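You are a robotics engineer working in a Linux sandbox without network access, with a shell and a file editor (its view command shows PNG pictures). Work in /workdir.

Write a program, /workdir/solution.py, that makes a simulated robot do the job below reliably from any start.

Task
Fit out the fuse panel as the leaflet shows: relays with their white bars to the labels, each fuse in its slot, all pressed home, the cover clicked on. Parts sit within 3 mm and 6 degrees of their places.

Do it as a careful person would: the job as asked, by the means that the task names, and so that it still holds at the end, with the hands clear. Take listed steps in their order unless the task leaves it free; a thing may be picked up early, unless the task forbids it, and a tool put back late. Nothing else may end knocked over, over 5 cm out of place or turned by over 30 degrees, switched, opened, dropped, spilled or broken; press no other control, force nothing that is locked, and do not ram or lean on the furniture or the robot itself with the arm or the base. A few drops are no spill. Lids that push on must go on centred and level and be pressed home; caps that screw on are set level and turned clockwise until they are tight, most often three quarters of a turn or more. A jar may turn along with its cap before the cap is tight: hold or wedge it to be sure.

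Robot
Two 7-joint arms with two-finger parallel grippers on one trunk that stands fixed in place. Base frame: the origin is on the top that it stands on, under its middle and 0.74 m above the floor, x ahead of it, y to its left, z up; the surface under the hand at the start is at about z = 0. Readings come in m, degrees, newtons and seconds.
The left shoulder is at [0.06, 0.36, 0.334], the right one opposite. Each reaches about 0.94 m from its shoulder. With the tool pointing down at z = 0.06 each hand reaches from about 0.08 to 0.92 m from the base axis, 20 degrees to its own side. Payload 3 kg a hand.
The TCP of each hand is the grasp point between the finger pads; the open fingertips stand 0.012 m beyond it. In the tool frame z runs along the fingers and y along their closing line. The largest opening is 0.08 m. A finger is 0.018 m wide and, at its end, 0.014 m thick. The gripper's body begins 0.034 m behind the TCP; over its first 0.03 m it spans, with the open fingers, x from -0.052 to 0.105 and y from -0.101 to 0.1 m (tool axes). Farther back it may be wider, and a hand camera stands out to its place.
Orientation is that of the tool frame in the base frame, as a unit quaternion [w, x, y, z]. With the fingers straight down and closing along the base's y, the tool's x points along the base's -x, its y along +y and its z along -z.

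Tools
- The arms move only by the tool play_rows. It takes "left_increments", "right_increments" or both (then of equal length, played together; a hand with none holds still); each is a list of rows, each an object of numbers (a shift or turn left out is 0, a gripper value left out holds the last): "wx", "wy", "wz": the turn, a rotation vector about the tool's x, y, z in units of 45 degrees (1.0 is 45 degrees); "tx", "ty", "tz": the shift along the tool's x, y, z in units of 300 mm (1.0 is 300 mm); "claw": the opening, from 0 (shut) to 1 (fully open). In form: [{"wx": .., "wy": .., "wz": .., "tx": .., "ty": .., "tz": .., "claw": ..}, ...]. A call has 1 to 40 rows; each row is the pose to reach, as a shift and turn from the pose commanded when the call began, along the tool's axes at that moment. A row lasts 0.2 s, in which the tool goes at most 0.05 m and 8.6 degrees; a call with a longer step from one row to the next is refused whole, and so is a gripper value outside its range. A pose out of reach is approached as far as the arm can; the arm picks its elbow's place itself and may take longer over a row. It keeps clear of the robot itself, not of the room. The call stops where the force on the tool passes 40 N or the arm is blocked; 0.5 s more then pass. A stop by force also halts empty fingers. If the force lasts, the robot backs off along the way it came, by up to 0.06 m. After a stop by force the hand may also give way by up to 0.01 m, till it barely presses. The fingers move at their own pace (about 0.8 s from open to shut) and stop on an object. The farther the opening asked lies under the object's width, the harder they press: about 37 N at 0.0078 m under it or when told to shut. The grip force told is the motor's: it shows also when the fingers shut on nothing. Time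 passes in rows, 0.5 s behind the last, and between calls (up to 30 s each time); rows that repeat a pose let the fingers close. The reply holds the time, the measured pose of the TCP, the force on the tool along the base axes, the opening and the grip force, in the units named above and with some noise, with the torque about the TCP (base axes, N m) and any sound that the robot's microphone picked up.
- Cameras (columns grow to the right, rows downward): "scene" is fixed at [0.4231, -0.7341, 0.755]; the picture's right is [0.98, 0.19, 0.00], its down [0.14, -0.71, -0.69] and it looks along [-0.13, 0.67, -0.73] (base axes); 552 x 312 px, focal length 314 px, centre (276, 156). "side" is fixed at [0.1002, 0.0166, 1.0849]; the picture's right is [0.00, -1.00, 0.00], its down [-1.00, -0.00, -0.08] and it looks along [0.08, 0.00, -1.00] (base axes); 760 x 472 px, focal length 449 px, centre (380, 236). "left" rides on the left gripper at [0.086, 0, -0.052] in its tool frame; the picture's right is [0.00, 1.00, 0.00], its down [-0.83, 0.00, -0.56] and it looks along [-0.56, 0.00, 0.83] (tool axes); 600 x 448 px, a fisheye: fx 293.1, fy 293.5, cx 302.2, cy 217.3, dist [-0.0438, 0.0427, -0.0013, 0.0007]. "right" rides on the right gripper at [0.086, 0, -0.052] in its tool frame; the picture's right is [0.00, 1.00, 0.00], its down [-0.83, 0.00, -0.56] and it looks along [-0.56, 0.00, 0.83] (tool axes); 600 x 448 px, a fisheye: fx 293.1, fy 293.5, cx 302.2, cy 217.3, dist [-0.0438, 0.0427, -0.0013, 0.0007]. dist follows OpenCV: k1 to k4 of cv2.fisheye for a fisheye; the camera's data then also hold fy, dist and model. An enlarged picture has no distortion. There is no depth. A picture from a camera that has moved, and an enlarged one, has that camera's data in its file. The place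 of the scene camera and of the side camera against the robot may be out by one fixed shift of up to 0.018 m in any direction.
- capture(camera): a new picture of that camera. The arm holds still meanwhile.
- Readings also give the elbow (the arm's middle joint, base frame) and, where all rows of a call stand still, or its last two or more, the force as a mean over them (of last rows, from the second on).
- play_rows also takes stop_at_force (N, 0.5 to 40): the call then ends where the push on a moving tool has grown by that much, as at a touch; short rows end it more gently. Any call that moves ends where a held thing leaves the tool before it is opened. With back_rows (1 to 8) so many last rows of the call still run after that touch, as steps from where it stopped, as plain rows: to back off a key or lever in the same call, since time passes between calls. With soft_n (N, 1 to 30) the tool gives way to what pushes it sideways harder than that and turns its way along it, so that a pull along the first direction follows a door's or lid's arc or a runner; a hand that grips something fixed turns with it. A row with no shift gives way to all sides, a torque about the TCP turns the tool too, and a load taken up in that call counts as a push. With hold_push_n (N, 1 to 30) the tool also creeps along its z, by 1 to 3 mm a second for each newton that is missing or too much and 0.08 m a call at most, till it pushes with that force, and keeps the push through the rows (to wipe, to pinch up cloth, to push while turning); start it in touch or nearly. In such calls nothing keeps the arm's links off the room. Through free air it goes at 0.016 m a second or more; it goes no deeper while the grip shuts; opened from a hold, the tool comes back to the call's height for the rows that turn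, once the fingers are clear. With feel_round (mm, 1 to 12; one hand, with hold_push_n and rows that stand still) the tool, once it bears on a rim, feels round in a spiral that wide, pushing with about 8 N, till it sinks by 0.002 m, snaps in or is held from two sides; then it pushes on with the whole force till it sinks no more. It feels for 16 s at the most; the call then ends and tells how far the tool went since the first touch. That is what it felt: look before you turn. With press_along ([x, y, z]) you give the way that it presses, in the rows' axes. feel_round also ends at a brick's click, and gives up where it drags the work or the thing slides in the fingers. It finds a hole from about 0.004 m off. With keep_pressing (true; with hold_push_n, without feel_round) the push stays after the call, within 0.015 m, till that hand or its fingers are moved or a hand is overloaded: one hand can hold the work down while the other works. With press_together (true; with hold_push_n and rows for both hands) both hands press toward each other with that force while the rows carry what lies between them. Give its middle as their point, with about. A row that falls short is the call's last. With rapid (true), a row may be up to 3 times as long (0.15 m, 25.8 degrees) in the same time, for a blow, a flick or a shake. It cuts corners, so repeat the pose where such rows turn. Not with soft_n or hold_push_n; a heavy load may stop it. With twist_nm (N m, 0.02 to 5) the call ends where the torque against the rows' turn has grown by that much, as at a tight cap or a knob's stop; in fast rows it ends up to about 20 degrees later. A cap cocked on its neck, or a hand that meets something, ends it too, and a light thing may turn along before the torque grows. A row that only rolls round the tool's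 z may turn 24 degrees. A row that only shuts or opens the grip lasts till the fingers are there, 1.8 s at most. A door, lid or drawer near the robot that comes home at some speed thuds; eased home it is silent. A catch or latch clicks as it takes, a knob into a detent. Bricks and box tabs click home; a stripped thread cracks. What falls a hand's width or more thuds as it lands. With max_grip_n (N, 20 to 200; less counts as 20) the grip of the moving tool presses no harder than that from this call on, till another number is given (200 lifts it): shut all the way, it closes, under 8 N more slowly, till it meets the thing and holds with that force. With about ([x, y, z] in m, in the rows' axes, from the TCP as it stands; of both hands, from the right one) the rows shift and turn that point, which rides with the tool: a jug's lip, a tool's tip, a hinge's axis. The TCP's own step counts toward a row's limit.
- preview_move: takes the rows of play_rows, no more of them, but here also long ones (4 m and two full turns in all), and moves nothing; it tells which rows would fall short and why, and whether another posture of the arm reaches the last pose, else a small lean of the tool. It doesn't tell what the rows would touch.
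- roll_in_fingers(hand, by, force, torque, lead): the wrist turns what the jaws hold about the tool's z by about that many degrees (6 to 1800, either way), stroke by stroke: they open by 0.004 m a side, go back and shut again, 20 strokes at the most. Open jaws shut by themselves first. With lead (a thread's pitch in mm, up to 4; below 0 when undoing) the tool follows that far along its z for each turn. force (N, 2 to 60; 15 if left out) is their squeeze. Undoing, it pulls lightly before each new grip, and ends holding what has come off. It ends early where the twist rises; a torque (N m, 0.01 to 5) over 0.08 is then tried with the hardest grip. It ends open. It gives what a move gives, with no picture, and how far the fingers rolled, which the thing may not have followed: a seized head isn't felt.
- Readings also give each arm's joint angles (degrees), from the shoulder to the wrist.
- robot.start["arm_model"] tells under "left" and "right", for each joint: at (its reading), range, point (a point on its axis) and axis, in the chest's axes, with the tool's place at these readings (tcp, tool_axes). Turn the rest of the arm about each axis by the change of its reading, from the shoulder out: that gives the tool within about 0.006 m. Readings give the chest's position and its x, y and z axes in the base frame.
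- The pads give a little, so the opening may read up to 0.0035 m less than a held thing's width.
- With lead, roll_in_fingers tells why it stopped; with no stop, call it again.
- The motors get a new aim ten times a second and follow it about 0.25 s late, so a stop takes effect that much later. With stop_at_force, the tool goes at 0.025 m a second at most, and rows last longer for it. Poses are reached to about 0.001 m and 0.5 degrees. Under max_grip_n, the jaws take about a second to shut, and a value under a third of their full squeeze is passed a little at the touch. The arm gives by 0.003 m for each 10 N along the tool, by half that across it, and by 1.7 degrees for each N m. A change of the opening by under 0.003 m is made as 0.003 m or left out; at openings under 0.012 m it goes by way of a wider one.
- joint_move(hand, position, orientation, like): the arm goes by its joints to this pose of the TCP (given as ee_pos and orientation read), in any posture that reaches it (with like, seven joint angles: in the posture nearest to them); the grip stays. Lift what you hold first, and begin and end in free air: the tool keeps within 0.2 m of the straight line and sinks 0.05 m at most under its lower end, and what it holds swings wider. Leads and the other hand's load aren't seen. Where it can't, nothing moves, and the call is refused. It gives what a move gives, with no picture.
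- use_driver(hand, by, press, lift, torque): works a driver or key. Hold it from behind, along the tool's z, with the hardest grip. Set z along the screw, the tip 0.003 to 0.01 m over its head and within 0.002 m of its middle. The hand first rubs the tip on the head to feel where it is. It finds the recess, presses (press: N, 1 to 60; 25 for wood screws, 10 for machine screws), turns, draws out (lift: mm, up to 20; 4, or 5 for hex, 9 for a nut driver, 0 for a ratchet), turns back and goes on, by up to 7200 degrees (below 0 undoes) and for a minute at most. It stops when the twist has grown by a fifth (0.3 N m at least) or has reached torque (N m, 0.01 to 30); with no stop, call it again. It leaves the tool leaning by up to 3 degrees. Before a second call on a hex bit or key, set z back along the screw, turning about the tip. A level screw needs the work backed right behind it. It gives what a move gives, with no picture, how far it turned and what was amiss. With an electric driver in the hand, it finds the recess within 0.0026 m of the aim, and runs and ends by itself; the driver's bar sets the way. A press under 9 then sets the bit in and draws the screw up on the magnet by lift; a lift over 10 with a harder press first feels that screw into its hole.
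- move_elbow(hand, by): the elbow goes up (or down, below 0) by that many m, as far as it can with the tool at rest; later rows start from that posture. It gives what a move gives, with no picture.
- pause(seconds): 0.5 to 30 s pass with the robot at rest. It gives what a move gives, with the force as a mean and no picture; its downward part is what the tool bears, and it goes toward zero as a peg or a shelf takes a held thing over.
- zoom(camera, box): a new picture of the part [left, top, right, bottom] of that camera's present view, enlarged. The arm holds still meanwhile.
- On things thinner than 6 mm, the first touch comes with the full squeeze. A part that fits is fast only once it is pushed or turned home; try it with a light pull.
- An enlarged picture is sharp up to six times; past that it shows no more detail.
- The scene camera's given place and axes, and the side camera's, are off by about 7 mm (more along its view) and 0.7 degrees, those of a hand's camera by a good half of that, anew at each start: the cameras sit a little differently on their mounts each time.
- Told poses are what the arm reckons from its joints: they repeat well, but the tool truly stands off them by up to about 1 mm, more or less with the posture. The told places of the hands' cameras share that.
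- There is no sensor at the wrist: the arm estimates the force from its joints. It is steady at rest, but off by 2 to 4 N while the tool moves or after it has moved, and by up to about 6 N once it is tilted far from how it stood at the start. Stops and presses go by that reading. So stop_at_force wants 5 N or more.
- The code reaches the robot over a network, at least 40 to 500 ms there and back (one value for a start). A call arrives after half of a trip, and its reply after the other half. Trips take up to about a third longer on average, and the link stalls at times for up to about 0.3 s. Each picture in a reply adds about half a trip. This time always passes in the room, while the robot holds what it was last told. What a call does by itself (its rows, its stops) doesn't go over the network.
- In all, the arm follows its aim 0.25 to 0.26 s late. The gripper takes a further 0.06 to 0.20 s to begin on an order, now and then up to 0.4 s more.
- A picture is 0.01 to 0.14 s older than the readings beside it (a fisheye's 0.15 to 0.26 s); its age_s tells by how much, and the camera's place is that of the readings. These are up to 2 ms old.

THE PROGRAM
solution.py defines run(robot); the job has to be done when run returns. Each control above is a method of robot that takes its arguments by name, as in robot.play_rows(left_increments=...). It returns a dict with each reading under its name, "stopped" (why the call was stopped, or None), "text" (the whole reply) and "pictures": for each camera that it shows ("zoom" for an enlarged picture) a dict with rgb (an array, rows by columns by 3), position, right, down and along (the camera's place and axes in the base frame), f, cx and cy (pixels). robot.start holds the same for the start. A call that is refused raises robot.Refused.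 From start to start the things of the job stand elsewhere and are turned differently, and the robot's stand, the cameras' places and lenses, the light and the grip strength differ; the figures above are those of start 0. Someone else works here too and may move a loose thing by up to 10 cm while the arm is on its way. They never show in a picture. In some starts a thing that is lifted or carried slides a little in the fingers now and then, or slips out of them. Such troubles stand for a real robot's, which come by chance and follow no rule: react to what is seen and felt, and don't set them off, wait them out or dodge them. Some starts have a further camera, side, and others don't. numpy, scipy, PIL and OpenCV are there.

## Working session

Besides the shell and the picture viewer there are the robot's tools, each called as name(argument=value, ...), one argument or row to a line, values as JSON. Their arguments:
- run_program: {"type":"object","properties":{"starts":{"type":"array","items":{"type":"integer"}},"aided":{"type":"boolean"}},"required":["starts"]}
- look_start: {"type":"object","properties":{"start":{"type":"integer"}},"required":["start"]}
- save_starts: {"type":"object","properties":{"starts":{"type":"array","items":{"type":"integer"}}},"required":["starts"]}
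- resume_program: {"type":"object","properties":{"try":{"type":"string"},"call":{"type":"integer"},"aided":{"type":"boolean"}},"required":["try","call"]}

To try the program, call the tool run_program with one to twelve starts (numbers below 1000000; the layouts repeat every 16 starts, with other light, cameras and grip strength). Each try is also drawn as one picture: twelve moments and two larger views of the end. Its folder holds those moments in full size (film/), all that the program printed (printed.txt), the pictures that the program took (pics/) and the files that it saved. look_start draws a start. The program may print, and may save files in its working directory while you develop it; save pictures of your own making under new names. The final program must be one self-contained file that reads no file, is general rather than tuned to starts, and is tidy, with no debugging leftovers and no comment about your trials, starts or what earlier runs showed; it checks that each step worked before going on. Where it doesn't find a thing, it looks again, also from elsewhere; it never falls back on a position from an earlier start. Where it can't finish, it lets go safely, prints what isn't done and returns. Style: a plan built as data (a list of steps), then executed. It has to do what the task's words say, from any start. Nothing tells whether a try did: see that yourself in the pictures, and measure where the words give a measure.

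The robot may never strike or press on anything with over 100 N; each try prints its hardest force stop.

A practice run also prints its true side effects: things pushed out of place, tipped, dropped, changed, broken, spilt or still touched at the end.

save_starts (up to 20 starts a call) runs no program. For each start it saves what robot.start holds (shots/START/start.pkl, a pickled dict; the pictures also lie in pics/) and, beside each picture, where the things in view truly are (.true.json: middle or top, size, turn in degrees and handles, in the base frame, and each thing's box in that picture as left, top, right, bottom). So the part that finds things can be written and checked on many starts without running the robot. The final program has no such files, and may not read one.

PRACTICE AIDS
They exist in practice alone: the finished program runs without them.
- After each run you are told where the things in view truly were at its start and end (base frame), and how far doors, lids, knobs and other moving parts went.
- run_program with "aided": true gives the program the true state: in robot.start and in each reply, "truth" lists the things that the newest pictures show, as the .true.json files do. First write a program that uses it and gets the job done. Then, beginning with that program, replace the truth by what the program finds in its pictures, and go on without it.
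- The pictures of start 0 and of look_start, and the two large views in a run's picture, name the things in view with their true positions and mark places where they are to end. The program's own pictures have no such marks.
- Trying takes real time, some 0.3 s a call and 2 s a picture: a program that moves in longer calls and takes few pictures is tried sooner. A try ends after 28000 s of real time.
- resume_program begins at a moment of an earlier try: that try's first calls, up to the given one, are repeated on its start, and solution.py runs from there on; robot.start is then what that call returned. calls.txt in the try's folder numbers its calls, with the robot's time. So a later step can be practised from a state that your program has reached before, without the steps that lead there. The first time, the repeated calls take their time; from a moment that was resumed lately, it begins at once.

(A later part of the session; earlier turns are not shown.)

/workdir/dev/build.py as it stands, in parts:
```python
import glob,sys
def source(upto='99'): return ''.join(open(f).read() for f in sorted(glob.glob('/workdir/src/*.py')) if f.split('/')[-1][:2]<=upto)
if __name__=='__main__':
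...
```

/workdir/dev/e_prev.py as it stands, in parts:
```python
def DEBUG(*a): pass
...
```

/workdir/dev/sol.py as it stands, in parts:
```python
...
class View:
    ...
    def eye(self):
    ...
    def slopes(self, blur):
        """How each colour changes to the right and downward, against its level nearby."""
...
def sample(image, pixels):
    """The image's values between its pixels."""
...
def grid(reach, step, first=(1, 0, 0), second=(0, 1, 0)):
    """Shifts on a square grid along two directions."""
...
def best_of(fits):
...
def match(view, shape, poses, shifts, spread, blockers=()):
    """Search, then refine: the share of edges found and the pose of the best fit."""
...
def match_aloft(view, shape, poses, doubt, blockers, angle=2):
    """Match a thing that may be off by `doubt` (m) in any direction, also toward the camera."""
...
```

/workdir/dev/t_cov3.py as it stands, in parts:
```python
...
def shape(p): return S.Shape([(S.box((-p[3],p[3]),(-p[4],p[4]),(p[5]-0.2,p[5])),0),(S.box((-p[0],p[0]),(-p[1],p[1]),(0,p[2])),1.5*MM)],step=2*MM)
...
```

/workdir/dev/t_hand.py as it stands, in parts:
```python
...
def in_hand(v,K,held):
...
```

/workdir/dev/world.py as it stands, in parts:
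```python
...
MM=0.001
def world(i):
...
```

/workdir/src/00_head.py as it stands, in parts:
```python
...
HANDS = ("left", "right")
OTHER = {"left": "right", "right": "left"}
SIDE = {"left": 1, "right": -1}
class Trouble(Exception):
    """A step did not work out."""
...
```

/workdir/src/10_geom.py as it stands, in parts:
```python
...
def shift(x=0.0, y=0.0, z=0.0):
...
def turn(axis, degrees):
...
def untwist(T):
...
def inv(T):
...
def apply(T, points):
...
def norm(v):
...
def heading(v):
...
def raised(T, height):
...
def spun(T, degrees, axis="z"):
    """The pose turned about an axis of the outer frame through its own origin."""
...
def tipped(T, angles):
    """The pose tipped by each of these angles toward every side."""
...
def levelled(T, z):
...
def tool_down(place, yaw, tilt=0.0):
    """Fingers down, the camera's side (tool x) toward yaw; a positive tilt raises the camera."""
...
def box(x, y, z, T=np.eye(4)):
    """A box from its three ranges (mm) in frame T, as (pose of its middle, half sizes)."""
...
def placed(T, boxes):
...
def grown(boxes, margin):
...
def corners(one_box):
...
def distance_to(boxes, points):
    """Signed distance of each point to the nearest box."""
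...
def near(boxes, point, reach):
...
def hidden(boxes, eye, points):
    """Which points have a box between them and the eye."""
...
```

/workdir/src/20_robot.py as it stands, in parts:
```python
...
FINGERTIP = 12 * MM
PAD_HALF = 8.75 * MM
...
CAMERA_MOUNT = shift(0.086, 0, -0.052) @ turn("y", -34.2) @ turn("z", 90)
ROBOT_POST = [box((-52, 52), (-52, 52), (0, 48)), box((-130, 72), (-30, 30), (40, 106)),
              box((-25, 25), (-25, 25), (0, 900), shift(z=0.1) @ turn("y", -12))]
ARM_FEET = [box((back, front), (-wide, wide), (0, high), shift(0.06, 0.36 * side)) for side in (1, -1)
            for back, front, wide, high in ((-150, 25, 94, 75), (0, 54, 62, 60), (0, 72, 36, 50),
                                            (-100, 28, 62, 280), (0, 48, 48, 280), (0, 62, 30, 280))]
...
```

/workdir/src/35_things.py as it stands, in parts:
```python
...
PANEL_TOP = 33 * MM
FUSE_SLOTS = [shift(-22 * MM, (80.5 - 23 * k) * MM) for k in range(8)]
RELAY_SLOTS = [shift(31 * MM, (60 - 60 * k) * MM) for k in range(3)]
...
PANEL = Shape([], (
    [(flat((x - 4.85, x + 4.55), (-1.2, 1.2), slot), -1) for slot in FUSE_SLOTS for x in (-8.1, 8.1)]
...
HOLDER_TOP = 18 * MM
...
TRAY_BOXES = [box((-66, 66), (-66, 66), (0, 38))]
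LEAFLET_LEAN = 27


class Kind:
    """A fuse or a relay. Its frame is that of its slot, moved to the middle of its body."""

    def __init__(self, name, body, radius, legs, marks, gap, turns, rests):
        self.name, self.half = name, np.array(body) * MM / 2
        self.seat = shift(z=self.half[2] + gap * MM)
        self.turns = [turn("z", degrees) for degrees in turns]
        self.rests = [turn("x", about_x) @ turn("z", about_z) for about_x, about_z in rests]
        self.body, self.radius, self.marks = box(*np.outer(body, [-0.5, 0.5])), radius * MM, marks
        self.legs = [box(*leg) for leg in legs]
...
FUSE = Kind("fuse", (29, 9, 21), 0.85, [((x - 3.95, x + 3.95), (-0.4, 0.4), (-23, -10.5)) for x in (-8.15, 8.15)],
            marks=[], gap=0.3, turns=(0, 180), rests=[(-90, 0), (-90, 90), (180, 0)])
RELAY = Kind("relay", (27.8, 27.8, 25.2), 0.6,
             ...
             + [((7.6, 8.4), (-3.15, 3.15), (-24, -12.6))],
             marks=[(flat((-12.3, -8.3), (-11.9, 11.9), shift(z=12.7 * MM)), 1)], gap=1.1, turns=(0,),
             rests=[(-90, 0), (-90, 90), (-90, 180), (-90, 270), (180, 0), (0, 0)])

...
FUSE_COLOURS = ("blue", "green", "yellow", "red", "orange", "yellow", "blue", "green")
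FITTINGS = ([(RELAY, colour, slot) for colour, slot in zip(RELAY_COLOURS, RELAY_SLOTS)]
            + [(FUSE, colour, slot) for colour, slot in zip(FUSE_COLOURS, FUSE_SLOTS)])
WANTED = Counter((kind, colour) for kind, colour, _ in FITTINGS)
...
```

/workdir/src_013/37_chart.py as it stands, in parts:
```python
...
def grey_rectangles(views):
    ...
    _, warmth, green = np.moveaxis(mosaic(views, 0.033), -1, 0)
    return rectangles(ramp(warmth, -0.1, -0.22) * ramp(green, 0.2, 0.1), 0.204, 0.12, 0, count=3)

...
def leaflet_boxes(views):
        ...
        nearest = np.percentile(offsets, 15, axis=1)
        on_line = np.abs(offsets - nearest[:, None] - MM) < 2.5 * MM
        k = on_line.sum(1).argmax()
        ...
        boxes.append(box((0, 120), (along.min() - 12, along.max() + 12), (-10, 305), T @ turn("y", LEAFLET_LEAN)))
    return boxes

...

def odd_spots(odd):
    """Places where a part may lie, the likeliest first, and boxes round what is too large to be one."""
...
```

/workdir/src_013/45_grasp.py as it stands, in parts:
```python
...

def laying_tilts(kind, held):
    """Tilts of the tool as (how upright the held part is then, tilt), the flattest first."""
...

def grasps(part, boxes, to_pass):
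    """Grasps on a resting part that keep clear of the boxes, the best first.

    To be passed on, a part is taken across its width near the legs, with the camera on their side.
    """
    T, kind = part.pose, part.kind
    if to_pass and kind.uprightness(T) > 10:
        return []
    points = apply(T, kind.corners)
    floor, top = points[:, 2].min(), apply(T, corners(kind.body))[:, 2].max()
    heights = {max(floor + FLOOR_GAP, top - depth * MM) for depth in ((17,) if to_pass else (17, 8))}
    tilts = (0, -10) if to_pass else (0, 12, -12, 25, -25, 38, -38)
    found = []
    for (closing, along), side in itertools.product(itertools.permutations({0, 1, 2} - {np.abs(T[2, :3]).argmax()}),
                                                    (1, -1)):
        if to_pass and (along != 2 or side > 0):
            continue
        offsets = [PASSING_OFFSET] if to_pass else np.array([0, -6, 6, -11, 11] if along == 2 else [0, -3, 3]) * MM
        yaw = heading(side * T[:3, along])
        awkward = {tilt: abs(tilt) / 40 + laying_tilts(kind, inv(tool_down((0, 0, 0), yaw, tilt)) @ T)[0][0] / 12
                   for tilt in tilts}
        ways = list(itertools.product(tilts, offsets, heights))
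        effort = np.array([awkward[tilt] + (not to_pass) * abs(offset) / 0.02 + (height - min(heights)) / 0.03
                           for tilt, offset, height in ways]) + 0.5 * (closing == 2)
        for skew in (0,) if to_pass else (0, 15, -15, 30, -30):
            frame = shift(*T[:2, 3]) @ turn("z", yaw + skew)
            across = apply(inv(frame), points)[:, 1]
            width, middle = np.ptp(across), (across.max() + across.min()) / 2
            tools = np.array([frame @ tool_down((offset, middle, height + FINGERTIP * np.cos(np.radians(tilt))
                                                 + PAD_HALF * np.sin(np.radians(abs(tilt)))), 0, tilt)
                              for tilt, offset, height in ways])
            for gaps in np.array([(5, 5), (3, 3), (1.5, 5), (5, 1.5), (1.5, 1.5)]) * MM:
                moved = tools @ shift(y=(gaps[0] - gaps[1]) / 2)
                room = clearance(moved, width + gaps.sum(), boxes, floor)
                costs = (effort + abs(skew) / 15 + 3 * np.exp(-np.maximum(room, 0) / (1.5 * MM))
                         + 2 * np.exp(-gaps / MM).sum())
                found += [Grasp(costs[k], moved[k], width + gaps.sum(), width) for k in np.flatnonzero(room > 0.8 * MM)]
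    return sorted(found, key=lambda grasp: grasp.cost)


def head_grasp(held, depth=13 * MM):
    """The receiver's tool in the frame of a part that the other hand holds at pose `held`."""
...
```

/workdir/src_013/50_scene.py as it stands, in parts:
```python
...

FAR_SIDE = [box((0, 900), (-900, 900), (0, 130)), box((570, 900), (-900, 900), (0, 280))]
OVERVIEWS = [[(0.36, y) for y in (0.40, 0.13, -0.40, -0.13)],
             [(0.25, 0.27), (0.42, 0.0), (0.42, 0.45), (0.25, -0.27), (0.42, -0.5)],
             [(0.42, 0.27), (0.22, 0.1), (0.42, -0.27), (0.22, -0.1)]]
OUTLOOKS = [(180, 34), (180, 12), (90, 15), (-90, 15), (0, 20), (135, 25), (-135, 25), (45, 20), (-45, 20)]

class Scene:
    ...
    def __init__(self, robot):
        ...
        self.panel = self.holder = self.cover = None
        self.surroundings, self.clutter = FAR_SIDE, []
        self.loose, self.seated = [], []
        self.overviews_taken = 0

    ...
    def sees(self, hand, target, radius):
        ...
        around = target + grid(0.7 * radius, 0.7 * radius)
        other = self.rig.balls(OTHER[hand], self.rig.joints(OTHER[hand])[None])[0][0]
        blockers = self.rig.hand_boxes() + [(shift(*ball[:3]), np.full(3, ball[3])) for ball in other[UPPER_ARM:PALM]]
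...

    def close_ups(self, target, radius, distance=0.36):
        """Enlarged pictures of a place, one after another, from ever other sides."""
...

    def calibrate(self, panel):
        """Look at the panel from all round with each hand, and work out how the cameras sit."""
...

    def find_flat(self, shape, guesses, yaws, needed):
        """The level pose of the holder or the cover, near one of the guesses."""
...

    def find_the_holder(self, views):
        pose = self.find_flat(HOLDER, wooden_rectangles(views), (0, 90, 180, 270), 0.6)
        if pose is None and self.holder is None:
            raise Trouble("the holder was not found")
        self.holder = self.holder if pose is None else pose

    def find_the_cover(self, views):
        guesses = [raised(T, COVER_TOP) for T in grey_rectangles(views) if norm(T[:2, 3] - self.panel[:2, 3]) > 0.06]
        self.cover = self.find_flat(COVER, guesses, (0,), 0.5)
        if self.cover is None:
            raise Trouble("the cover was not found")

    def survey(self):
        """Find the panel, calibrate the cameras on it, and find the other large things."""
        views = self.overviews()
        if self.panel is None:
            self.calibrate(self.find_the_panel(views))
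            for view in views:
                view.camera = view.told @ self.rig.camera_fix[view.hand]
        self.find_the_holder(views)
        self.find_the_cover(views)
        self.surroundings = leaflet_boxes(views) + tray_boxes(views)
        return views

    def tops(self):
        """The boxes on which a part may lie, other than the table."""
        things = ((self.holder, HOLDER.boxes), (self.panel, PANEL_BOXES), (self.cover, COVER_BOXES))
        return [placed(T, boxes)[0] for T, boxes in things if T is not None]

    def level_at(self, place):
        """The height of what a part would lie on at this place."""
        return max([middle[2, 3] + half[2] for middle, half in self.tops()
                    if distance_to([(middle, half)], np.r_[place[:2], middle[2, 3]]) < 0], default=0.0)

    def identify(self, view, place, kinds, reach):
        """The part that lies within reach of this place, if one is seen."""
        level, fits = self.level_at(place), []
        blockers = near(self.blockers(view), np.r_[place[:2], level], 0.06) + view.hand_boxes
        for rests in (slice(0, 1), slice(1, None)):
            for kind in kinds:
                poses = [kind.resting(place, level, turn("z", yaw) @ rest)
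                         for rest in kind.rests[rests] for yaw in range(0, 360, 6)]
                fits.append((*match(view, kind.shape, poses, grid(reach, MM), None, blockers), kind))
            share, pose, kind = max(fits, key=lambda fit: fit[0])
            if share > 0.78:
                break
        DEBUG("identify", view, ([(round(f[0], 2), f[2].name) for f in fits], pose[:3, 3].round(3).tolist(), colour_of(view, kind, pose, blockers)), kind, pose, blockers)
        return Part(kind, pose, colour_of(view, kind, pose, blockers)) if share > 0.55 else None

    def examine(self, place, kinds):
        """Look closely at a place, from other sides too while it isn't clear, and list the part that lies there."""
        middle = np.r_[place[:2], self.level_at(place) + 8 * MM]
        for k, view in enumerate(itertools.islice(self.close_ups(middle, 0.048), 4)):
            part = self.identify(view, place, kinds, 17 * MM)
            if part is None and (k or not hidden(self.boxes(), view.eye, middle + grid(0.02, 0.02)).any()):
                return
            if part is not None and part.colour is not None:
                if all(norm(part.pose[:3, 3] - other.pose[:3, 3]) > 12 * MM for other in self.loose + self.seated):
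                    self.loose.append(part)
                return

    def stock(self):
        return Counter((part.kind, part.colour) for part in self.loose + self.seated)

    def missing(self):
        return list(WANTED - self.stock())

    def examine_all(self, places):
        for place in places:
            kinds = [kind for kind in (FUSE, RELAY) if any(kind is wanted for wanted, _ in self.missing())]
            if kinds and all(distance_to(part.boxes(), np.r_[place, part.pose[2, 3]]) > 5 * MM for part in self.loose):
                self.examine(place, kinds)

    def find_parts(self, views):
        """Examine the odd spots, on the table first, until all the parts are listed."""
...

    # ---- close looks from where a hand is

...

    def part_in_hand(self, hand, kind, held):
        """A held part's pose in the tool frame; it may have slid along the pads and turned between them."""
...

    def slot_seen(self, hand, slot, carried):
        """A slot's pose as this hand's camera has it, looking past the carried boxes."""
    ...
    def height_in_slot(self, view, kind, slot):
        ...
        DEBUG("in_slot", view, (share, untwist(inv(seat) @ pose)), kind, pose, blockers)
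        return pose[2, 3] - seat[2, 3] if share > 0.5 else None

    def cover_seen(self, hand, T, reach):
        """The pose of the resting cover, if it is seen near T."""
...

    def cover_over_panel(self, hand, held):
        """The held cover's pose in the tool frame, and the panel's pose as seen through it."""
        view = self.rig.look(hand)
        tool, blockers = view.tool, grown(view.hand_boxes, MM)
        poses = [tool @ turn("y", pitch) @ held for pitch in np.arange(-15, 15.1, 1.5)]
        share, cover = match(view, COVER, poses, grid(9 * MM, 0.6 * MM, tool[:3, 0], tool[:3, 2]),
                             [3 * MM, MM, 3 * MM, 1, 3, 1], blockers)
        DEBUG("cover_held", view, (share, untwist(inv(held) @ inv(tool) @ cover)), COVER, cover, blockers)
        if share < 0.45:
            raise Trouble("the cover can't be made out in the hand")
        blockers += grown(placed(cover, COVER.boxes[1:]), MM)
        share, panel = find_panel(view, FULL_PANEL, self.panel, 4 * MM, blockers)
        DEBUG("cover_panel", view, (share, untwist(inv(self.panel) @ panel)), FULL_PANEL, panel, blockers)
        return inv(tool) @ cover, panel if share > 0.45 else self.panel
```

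```bash
cd /workdir && python3 - <<'E'
def sub(f,a,b):
    s=open('/workdir/src/'+f).read(); assert s.count(a)==1,(f,a,s.count(a)); open('/workdir/src/'+f,'w').write(s.replace(a,b))
def between(f,a,b,new):
    s=open('/workdir/src/'+f).read(); i=s.index(a); j=s.index(b,i) if b else len(s); open('/workdir/src/'+f,'w').write(s[:i]+new+s[j:])
# chart
sub('37_chart.py','''    return rectangles(ramp(warmth, -0.1, -0.22) * ramp(green, 0.2, 0.1), 0.204, 0.12, 0, count=3)''',
'''    found = rectangles(ramp(warmth, -0.1, -0.22) * ramp(green, 0.2, 0.1), 0.204, 0.12, 0, count=7)
    return [T for T in found if T[0, 3] < 0.57 and distance_to(ARM_FEET + ROBOT_POST, raised(T, 0.01)[:3, 3]) > 0.03]''')
between('37_chart.py','''        on_line = np.abs(offsets''','''    return boxes''','''        astray = np.abs(offsets - nearest[:, None] - MM)
        k = (astray < 2.5 * MM).sum(1).argmax()
        T = shift(nearest[k]) @ turn("z", -np.degrees(np.arctan(slopes[k])))
        along = foot[astray[k] < 7 * MM, 1] / MM / np.cos(np.arctan(slopes[k]))
        spare = 12 + np.clip(LEAFLET_WIDTH - np.ptp(along), 0, 100)
        boxes.append(box((0, 120), (along.min() - spare, along.max() + spare), (-10, 305), T @ turn("y", LEAFLET_LEAN)))
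''')
between('37_chart.py','def odd_spots(odd):',None,'''def large_blobs(odd):
    return ndimage.label(ndimage.binary_opening(odd > 0.5, np.ones((23, 23))))[0]


def clutter_boxes(odd):
    """Boxes round what is too large to be a part."""
    return [box(*(np.array([CHART[cells][0, 0], CHART[cells][-1, -1]]).T / MM), (0, 130))
            for cells in ndimage.find_objects(large_blobs(odd))]


def odd_spots(odd):
    """Spots of about a part's size, as (how much they stand out, place)."""
    merit = cv2.GaussianBlur(odd, (0, 0), 4) * (large_blobs(odd) == 0) - cv2.GaussianBlur(odd, (0, 0), 16)
    peaks = (merit == ndimage.maximum_filter(merit, 13)) & (merit > 0.2)
    return list(zip(merit[peaks], CHART[peaks]))


''')
# things
sub('35_things.py','LEAFLET_LEAN = 27\n','''LEAFLET_WIDTH, LEAFLET_LEAN = 415, 27
UNSEEN_ROOM = [box((0, 900), (-900, 900), (0, 130)), box((570, 900), (-900, 900), (0, 280)),
               box((690, 1200), (-1500, 1500), (0, 1200))]
ROOM_ROUND_PANEL = [box((415, 900), (-1500, 1500), (0, 1200)), box((220, 900), (-1500, -560), (0, 290)),
                    box((220, 900), (580, 1500), (0, 290))]
''')
sub('35_things.py','''FITTINGS = ([(RELAY, colour, slot) for colour, slot in zip(RELAY_COLOURS, RELAY_SLOTS)]
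            + [(FUSE, colour, slot) for colour, slot in zip(FUSE_COLOURS, FUSE_SLOTS)])''','''# Each row is filled from its far end, so that no part is carried over its fitted neighbours.
FITTINGS = ([(RELAY, colour, slot) for colour, slot in zip(RELAY_COLOURS, RELAY_SLOTS)][::-1]
            + [(FUSE, colour, slot) for colour, slot in zip(FUSE_COLOURS, FUSE_SLOTS)][::-1])''')
sub('35_things.py','''        self.turns = [turn("z", degrees) for degrees in turns]
''','''        self.turns = [turn("z", degrees) for degrees in turns]
        self.rolls = [turn("z", degrees) for degrees in rolls]
''')
sub('35_things.py','marks, gap, turns, rests):','marks, gap, turns, rolls, rests):')
sub('35_things.py','turns=(0, 180), rests=','turns=(0, 180), rolls=(0,), rests=')
sub('35_things.py','gap=1.1, turns=(0,),\n             rests=','gap=1.1, turns=(0,),\n             rolls=(0, 90, 180, 270), rests=')
sub('35_things.py','''    """A fuse or a relay. Its frame is that of its slot, moved to the middle of its body."""''','''    """A fuse or a relay. Its frame is that of its slot, moved to the middle of its body.

    It fits its slot in any of its `turns`, is easily mistaken for its `rolls`, and may lie in any of its `rests`.
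    """''')
# scene
between('50_scene.py','FAR_SIDE =','OVERVIEWS =','')
sub('50_scene.py','''        self.surroundings, self.clutter = FAR_SIDE, []
        self.loose, self.seated = [], []
''','''        self.surroundings, self.clutter = UNSEEN_ROOM, []
        self.loose, self.seated = [], []
        self.survey_views, self.false_spots, self.lost_at = [], [], None
''')
sub('50_scene.py','self.rig.joints(OTHER[hand])[None])[0][0]','self.rig.joints(OTHER[hand])[None])[0]')
between('50_scene.py','    def close_ups(','    def calibrate(','''    def outlooks(self, target, radius):
        """Bring a camera to bear on a place, from ever other sides; gives the hand each time."""
        hands = sorted(HANDS, key=lambda hand: -SIDE[hand] * target[1])
        yield from [hand for hand in hands if self.sees(hand, target, radius)][:1]
        for yaw, tilt in OUTLOOKS:
            pose = looking_at(target, yaw, tilt, 0.36)
            for hand in hands:
                if norm(self.rig.camera(hand).eye - (pose @ CAMERA_MOUNT)[:3, 3]) < 0.08:
                    break
                if self.rig.effort(hand, [pose]) < 1.3:
                    try:
                        self.rig.travel(hand, [pose])
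                    except Trouble:
                        continue
                    if self.sees(hand, target, radius / 4):
                        yield hand
                    break

    def close_ups(self, target, radius, most):
        """Enlarged pictures of a place, one after another, from different sides."""
        return (self.rig.look(hand, target, radius) for hand in itertools.islice(self.outlooks(target, radius), most))

    # ---- the large things

    def find_the_panel(self, views):
        guesses = [raised(T, PANEL_TOP) @ turn("z", yaw) for T in grey_rectangles(views) for yaw in (90, -90)]
        light = mosaic(views, PANEL_TOP)[..., 0]

        def label_contrast(T):
            lines = apply(T, [[(x, y, 0) for y in np.linspace(-0.08, 0.08, 30)] for x in (-0.046, -0.02)])
            values = sample(light, (lines[..., 1::-1] - CHART[0, 0, ::-1]) / CELL)
            return np.median(values[0] - values[1])

        for T in sorted(guesses, key=lambda T: abs(label_contrast(T @ turn("z", 180))) - label_contrast(T))[:3]:
            for view in self.close_ups(T[:3, 3], 0.13, 2):
                share, pose = find_panel(view, PANEL, T, 18 * MM, view.hand_boxes)
                DEBUG("find_panel", view, (share, T[:3, 3]), PANEL, pose, view.hand_boxes)
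                if share > 0.8:
                    return pose
        raise Trouble("the panel was not found")

''')
between('50_scene.py','    def find_flat(','    def tops(','''    def find_the_holder(self, views):
        for T in wooden_rectangles(views):
            for view in self.close_ups(T[:3, 3], 0.14, 3):
                poses = [T @ turn("z", yaw + more) for yaw in range(0, 360, 90) for more in np.arange(-6, 6.1, 1.5)]
                share, pose = match(view, HOLDER, poses, grid(16 * MM, 2 * MM), LEVEL, view.hand_boxes)
                DEBUG("holder", view, (share, untwist(inv(T) @ pose)), HOLDER, pose, view.hand_boxes)
                if share > 0.6:
                    self.holder = levelled(pose, HOLDER_TOP)
                    return
        if self.holder is None:
            raise Trouble("the holder was not found")

    def cover_near(self, view, T):
        """The cover's pose if it is seen near T; it may also rest on something, or lean on it."""
        blockers = grown(view.hand_boxes, MM)
        poses = [spun(T, yaw) for yaw in np.arange(-6, 6.1, 1.5)]
        fits = [match(view, COVER, poses, grid(16 * MM, 2 * MM), LEVEL, blockers)]
        if fits[0][0] < 0.8:
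            poses = [spun(pose, yaw) for pose in [T] + tipped(T, (8, 16, 24)) for yaw in range(-12, 13, 4)]
            fits.append(match_aloft(view, COVER, poses, 0.04, blockers, 5))
            for doubt, angle in ((16 * MM, 4), (6 * MM, 1.5)):
                pose = fits[-1][1]
                fits.append(match_aloft(view, COVER, [pose] + tipped(pose, [angle]), doubt, blockers, 5))
        share, pose = best_of(fits)
        DEBUG("cover", view, ([f[0] for f in fits], pose[:3, 3], untwist(inv(T) @ pose)), COVER, pose, blockers)
        return pose if share > 0.65 else None

    def find_the_cover(self, guesses):
        for T in guesses:
            for view in self.close_ups(T[:3, 3], 0.16, 3):
                self.cover = self.cover_near(view, T)
                if self.cover is not None:
                    return True
        return False

    def search_for_the_cover(self, views):
        guesses = [raised(T, self.level_at(T[:3, 3]) + COVER_TOP) for T in grey_rectangles(views)]
        if not self.find_the_cover(sorted(guesses, key=lambda T: norm(T[:2, 3] - self.panel[:2, 3]) < 0.06)[:4]):
            raise Trouble("the cover was not found")

    def survey(self):
        """Find the panel, calibrate the cameras on it, and find the other large things."""
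        self.survey_views += self.overviews()
        views = self.survey_views
        if self.panel is None:
            self.calibrate(self.find_the_panel(views))
        for view in views:
            view.camera = view.told @ self.rig.camera_fix[view.hand]
        self.find_the_holder(views)
        self.search_for_the_cover(views)
        self.surroundings = (placed(shift(*self.panel[:2, 3]), ROOM_ROUND_PANEL) + leaflet_boxes(views)
                             + tray_boxes(views))
        self.clutter = clutter_boxes(oddness(views, self.boxes()))

    # ---- the parts

''')
between('50_scene.py','    def identify(','    def stock(','''    def identify(self, view, place, kinds, reach):
        """The part that lies within reach of this place, if one is seen: on its side, else anyhow, else leaning."""
        level = self.level_at(place)
        blockers = near(self.blockers(view), np.r_[place[:2], level], 0.06) + view.hand_boxes

        def resting(kind, place, rests, reach):
            poses = [kind.resting(place, level, turn("z", yaw) @ rest) for rest in rests for yaw in range(0, 360, 6)]
            return (*match(view, kind.shape, poses, grid(reach, MM), None, blockers), kind)

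        def leaning(kind, T):
            T = shift(*(view.eye - T[:3, 3]) / norm(view.eye - T[:3, 3]) * 12 * MM) @ T
            poses = [spun(pose, yaw) for pose in [T] + tipped(T, (15, 30, 45)) for yaw in (-12, 0, 12)]
            _, T = match_aloft(view, kind.shape, poses, 16 * MM, blockers, 6)
            share, T = match_aloft(view, kind.shape, [T] + tipped(T, (5, 10)), 6 * MM, blockers, 6)
            return share - 0.12, T, kind

        fits = [resting(kind, place, kind.rests[:1], reach) for kind in kinds]
        if best_of(fits)[0] < 0.78:
            fits += [resting(kind, place, kind.rests[1:], reach) for kind in kinds]
        if 0.28 < best_of(fits)[0] < 0.78:
            _, pose, kind = best_of(fits)
            fits.append(resting(kind, pose[:3, 3], kind.rests, 6 * MM))
        if 0.28 < best_of(fits)[0] < 0.7:
            fits += [leaning(kind, pose) for _, pose, kind in sorted(fits, key=lambda fit: -fit[0])[:3]]
        share, pose, kind = best_of(fits)
        DEBUG("identify", view, ([(round(f[0], 2), f[2].name[0]) for f in fits], pose[:3, 3].round(3).tolist(), colour_of(view, kind, pose, blockers)), kind, pose, blockers)
        return Part(kind, pose, colour_of(view, kind, pose, blockers)) if share > 0.55 else None

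    def examine(self, place, kinds):
        """Look closely at a place, from other sides too while it isn't clear, and list the part that lies there."""
        middle = np.r_[place[:2], self.level_at(place) + 8 * MM]
        for k, view in enumerate(self.close_ups(middle, 0.048, 4)):
            part = self.identify(view, place, kinds, 17 * MM)
            if part is None and (k or not hidden(self.boxes(), view.eye, middle + grid(0.02, 0.02)).any()):
                break
            if part is not None and part.colour is not None:
                if all(norm(part.pose[:3, 3] - other.pose[:3, 3]) > 12 * MM for other in self.loose + self.seated):
                    self.loose.append(part)
                    return
                break
        self.false_spots.append(place[:2])

''')
between('50_scene.py','    def examine_all(','    # ---- close looks','''    def likely_places(self, views):
        """The odd spots in these pictures, the likeliest for a missing part first."""
        spots = [(merit - 0.25 * (top is not None), place) for top in [None] + self.tops()
                 for merit, place in odd_spots(oddness(views, self.boxes(), top))]

        def doubt(spot):
            merit, place = spot
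            if self.lost_at is None:
                astray = max(0, abs(place[1] - self.holder[1, 3] + 0.1) - 0.4)
            else:
                astray = min(norm(place - self.lost_at[:2, 3]), 0.4)
            return 2 * astray + 0.4 * sum(norm(place - other) < 0.02 for other in self.false_spots) - merit

        return [place for _, place in sorted(spots, key=doubt)
                if distance_to(self.surroundings[:len(ROOM_ROUND_PANEL)], np.r_[place, 0.01]) > 0.02]

    def find_parts(self, views, spare):
        """Examine odd spots until all the parts are listed, but at most `spare` more than parts are missing."""
        surplus = self.stock() - WANTED
        self.loose = [part for part in self.loose if (part.kind, part.colour) not in surplus]
        places, count = self.likely_places(views), sum((WANTED - self.stock()).values())
        for place in sorted(places[:count], key=lambda place: place[1]) + places[count:count + spare]:
            kinds = [kind for kind in (FUSE, RELAY) if any(kind is wanted for wanted, _ in self.missing())]
            if kinds and all(distance_to(part.boxes(), np.r_[place, part.pose[2, 3]]) > 5 * MM for part in self.loose):
                self.examine(place, kinds)

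    def find_all_parts(self):
        """Look for the parts that are missing: first round where one was lost, then all over the table."""
        if self.missing() and self.lost_at is not None:
            for hand in itertools.islice(self.outlooks(np.r_[self.lost_at[:2, 3], 0.02], 0.1), 2):
                self.find_parts([self.rig.look(hand)], 1)
                if not self.missing():
                    break
        if self.missing():
            views = self.overviews()
            self.find_the_holder(views)
            self.find_parts(views, 10)
        if self.missing():
            raise Trouble("not found: " + ", ".join(f"a {colour} {kind.name}" for kind, colour in self.missing()))
        self.lost_at = None

''')
between('50_scene.py','    def part_in_hand(','    def slot_seen(','''    def in_hand(self, view, shape, held, rolls, step):
        """The share of edges found and a held thing's pose; it may have slid on the pads and turned between them."""
        blockers = grown(view.hand_boxes, 0.5 * MM)

        def fit(held, rolls, pitches, doubt):
            poses = [view.tool @ spun(held, pitch * step, "y") @ roll for pitch in pitches for roll in rolls]
            share, pose = match_aloft(view, shape, poses, doubt, blockers)
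            return share, inv(view.tool) @ pose

        fits = [fit(held, rolls[:1], range(-2, 3), 4 * MM)]
        if fits[0][0] < 0.8:
            _, rough = fit(held, rolls, np.arange(-10, 11) * 1.7, 12 * MM)
            fits.append(fit(rough, rolls, range(-2, 3), 4 * MM))
        DEBUG("in_hand", view, ([f[0] for f in fits], untwist(inv(held) @ best_of(fits)[1])), shape, view.tool @ best_of(fits)[1], blockers)
        return best_of(fits)

    def part_in_hand(self, hand, kind, held):
        """A held part's pose in the tool frame."""
        view = self.rig.look(hand, apply(self.rig.pose(hand) @ held, [0, 0, -6 * MM]), 0.034)
        share, held = self.in_hand(view, kind.shape, held, kind.rolls if abs(held[2, 2]) < 0.7 else kind.rolls[:1], 3)
        if share < 0.55:
            raise Trouble(f"the {kind.name} can't be made out in the {hand} hand")
        return held

    def part_on_offer(self, hand, kind, pose):
        """The pose of the part that the other hand holds out, and by how much it is rolled against `pose`."""
        view = self.rig.look(hand, apply(pose, [0, 0, -3 * MM]), 0.032)
        blockers = grown(view.hand_boxes, MM)
        fits = [(*match_aloft(view, kind.shape, [pose @ roll], 6 * MM, blockers), roll) for roll in kind.rolls]
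        share, found, roll = best_of(fits)
        DEBUG("taker", view, ([f[0] for f in fits], untwist(inv(pose @ roll) @ found)), kind, found, blockers)
        if share < 0.6:
            raise Trouble(f"the {hand} hand can't make out the {kind.name}")
        return found, roll

''')
sub('50_scene.py','return pose[2, 3] - seat[2, 3] if share > 0.5 else None','return pose[2, 3] - seat[2, 3] if share > 0.6 else None')
between('50_scene.py','    def cover_seen(',None,'''    def cover_over_panel(self, hand, held):
        """The held cover's pose in the tool frame, and the panel's pose as seen through it."""
        view = self.rig.look(hand)
        share, held = self.in_hand(view, COVER, held, [np.eye(4)], 1.5)
        if share < 0.55:
            raise Trouble("the cover can't be made out in the hand")
        blockers = grown(view.hand_boxes + placed(view.tool @ held, [HANDLE]), MM)
        share, panel = find_panel(view, FULL_PANEL, self.panel, 4 * MM, blockers)
        DEBUG("cover_panel", view, (share, untwist(inv(self.panel) @ panel)), FULL_PANEL, panel, blockers)
        return held, panel if share > 0.45 else self.panel


''')
sub('50_scene.py','OUTLOOKS =','LEVEL = [5 * MM, 5 * MM, MM, 0.2, 0.2, 3]\nOUTLOOKS =')
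# grasps
between('45_grasp.py','def grasps(','def head_grasp','''def grasps(part, boxes, to_pass):
    """Grasps across a resting part, never from head to legs, that keep clear of the boxes; the best first.

    To be passed on, a part is taken across its width near the legs, with the camera on their side.
    """
    T, kind = part.pose, part.kind
    if to_pass and kind.uprightness(T) > 10:
        return []
    points = apply(T, kind.corners)
    floor, top = points[:, 2].min(), apply(T, corners(kind.body))[:, 2].max()
    heights = {max(floor + FLOOR_GAP, top - depth * MM) for depth in ((17,) if to_pass else (17, 9, 5.5))}
    tilts = (0, -10) if to_pass else (0, 12, -12, 25, -25, 38, -38)
    found = []
    for (closing, along), side in itertools.product(itertools.permutations({0, 1, 2} - {np.abs(T[2, :3]).argmax()}),
                                                    (1, -1)):
        if closing == 2 or to_pass and (along != 2 or side > 0):
            continue
        offsets = [PASSING_OFFSET] if to_pass else np.array([0, -6, 6, -11, 11] if along == 2 else [0, -3, 3]) * MM
        yaw = heading(side * T[:3, along])
        awkward = {tilt: abs(tilt) / 40 + laying_tilts(kind, inv(tool_down((0, 0, 0), yaw, tilt)) @ T)[0][0] / 12
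                   for tilt in tilts}
        ways = list(itertools.product(tilts, offsets, heights))
        effort = np.array([awkward[tilt] + (not to_pass) * abs(offset) / 0.02 + (height - min(heights)) / 0.03
                           + (top - height < 6 * MM) * 0.5 for tilt, offset, height in ways])
        for skew in (0,) if to_pass else (0, 15, -15, 30, -30):
            frame = shift(*T[:2, 3]) @ turn("z", yaw + skew)
            across = apply(inv(frame), points)[:, 1]
            width, middle = np.ptp(across), (across.max() + across.min()) / 2
            tools = np.array([frame @ tool_down((offset, middle, height + tip_drop(tilt)), 0, tilt)
                              for tilt, offset, height in ways])
            for gaps in np.array([(5, 5), (3, 3), (1.5, 5), (5, 1.5), (1.5, 1.5)]) * MM:
                moved = tools @ shift(y=(gaps[0] - gaps[1]) / 2)
                room = clearance(moved, width + gaps.sum(), boxes, floor)
                costs = (effort + abs(skew) / 15 + 3 * np.exp(-np.maximum(room, 0) / (1.5 * MM))
                         + 2 * np.exp(-gaps / MM).sum())
                found += [Grasp(costs[k], moved[k], width + gaps.sum(), width) for k in np.flatnonzero(room > 0.8 * MM)]
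    return sorted(found, key=lambda grasp: grasp.cost)


def pulls(part, boxes):
    """Level shifts along which a resting part can be drawn clear of the boxes, the best first."""
    points = apply(part.pose, part.kind.shape.points[::3])
    walls = [b for b in near(boxes, part.pose[:3, 3], 0.16) if corners(b)[:, 2].max() > points[:, 2].min() + 2 * MM]
    found = []
    for length, yaw in itertools.product((0.02, 0.04, 0.07), range(0, 360, 20)):
        pull = turn("z", yaw)[:3, 0] * length
        gaps = np.minimum(distance_to(walls, points + np.linspace(0, 1, 15)[:, None, None] * pull).min(1), 0.06)
        if gaps.min() > min(gaps[0], 3 * MM) - MM:
            found.append((gaps[-1] - 0.3 * length, pull))
    return [pull for _, pull in sorted(found, key=lambda pair: -pair[0])]


''')
sub('45_grasp.py','def laying_tilts(','''def tip_drop(tilt):
    """How far the fingers reach below the TCP."""
    return FINGERTIP * np.cos(np.radians(tilt)) + PAD_HALF * np.sin(np.radians(abs(tilt)))


def laying_tilts(''')
E
python3 dev/build.py; cd dev; OMP_NUM_THREADS=1 timeout 500 python3 world.py; python3 - <<'E'
from world import *
import numpy as np
P=np.array([p.pose[:2,3]-w[4][:2,3] for i in range(16) for w in [world(i)] for p in w[0]]); print(np.percentile(P,[0,5,50,95,100],axis=0).round(3))
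E
```

```text
0 11 yelf d-- d0-- any0.3 alone full0.3 | redf d-- d0-- any0.0 alone full0.0 2.2s
1 11 yelf d-- d0-- any2.8 alone2.6 full2.8 | oraf d-- d0-- any2.7 alone2.7 full2.7 | yelf d-- d0-- any0.0 alone full0.0 | bluf d-- d0-- any2.1 alone2.1 full-- | bror d-- d0-- any1.3 alone full1.3 | grer d-- d0-- any-- alone-- full-- 11.9s
2 11 gref d-- d0-- any0.1 alone full0.1 | oraf d-- d00.0 any0.0 alone full0.4 | yelf d-- d0-- any1.1 alone full1.1 | yelf d-- d00.0 any0.0 alone full0.1 6.5s
3 11 gref d1.6 d01.6 any0.2 alone full0.2 | gref d-- d00.4 any0.0 alone full0.0 3.6s
4 11 redf d-- d0-- any0.7 alone full0.7 | gref d-- d0-- any3.1 alone3.1 full3.1 2.8s
5 11 bluf d-- d0-- any0.7 alone full0.7 | gref d-- d0-- any2.3 alone2.3 full2.3 | bluf d-- d0-- any1.4 alone full1.4 | redf d-- d0-- any-- alone-- full-- | oraf d-- d0-- any0.0 alone full0.0 9.0s
6 11 bror d-- d0-- any1.3 alone full1.3 | gref d-- d0-- any2.7 alone2.7 full2.7 | bluf d-- d0-- any1.7 alone1.7 full1.7 | gref d-- d0-- any0.0 alone full0.0 | yelf d2.2 d02.2 any0.4 alone full0.4 | redf d-- d0-- any0.0 alone full0.0 | grer d-- d0-- any1.3 alone full1.3 11.9s
7 11 yelf d-- d0-- any4.9 alone4.9 full4.9 | grer d-- d0-- any1.9 alone1.9 full1.9 | grer d-- d0-- any1.7 alone1.7 full1.7 | bror d-- d0-- any1.7 alone1.7 full1.7 | bluf d2.0 d00.0 any0.0 alone full0.0 | bluf d-- d01.6 any1.8 alone1.8 full2.4 | gref d-- d0-- any0.4 alone full0.4 11.6s
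8 11 gref d-- d0-- any1.7 alone1.7 full2.2 | yelf d-- d0-- any1.8 alone1.8 full1.8 | oraf d-- d00.0 any0.0 alone full0.4 | grer d-- d00.1 any0.1 alone full0.3 | redf d-- d00.9 any1.2 alone full1.2 | gref d-- d0-- any0.4 alone full0.4 10.2s
9 11 bluf d2.4 d02.4 any2.1 alone2.1 full2.1 | gref d-- d00.0 any0.0 alone full2.4 | bluf d1.7 d00.0 any0.0 alone full0.0 | gref d-- d0-- any0.0 alone full0.1 7.3s
10 11 bror d-- d0-- any1.3 alone full1.3 | gref d-- d0-- any0.0 alone full0.0 | yelf d-- d00.1 any0.0 alone full0.3 | grer d-- d0-- any2.7 alone2.7 full2.7 8.0s
11 11 bluf d-- d0-- any0.7 alone full0.7 | gref d-- d00.0 any0.0 alone full1.0 | bluf d-- d0-- any0.9 alone full0.9 3.9s
12 10 gref d-- d0-- any0.4 alone full1.2 | yelf d-- d01.0 any1.2 alone full1.2 3.6s
13 11 yelf d-- d0-- any2.1 alone2.1 full2.1 | yelf d-- d0-- any1.4 alone full1.4 | grer d-- d0-- any3.7 alone3.7 full3.7 | bluf d-- d00.0 any0.0 alone full0.0 | redf d-- d0-- any1.7 alone1.7 full1.7 | gref d-- d0-- any2.2 alone2.2 full3.0 10.1s
14 11 bluf d-- d00.0 any0.0 alone full0.2 | gref d-- d0-- any0.0 alone full0.0 | bluf d-- d00.9 any1.2 alone full1.2 | gref d-- d00.0 any0.0 alone full0.3 | grer d-- d0-- any0.8 alone full0.8 6.9s
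15 11 bluf d-- d0-- any0.3 alone full0.3 | bror d-- d0-- any1.1 alone full1.1 | redf d-- d0-- any1.8 alone1.8 full2.1 | gref d-- d00.1 any0.0 alone full0.1 | gref d-- d02.1 any2.3 alone2.3 full-- | yelf d-- d0-- any0.6 alone full0.6 | bluf d-- d00.0 any0.0 alone full0.0 | grer d-- d00.3 any0.0 alone full0.1 13.4s
[[-0.291 -0.444]
 [-0.226 -0.31 ]
 [ 0.013 -0.104]
 [ 0.172  0.156]
 [ 0.243  0.178]]
```

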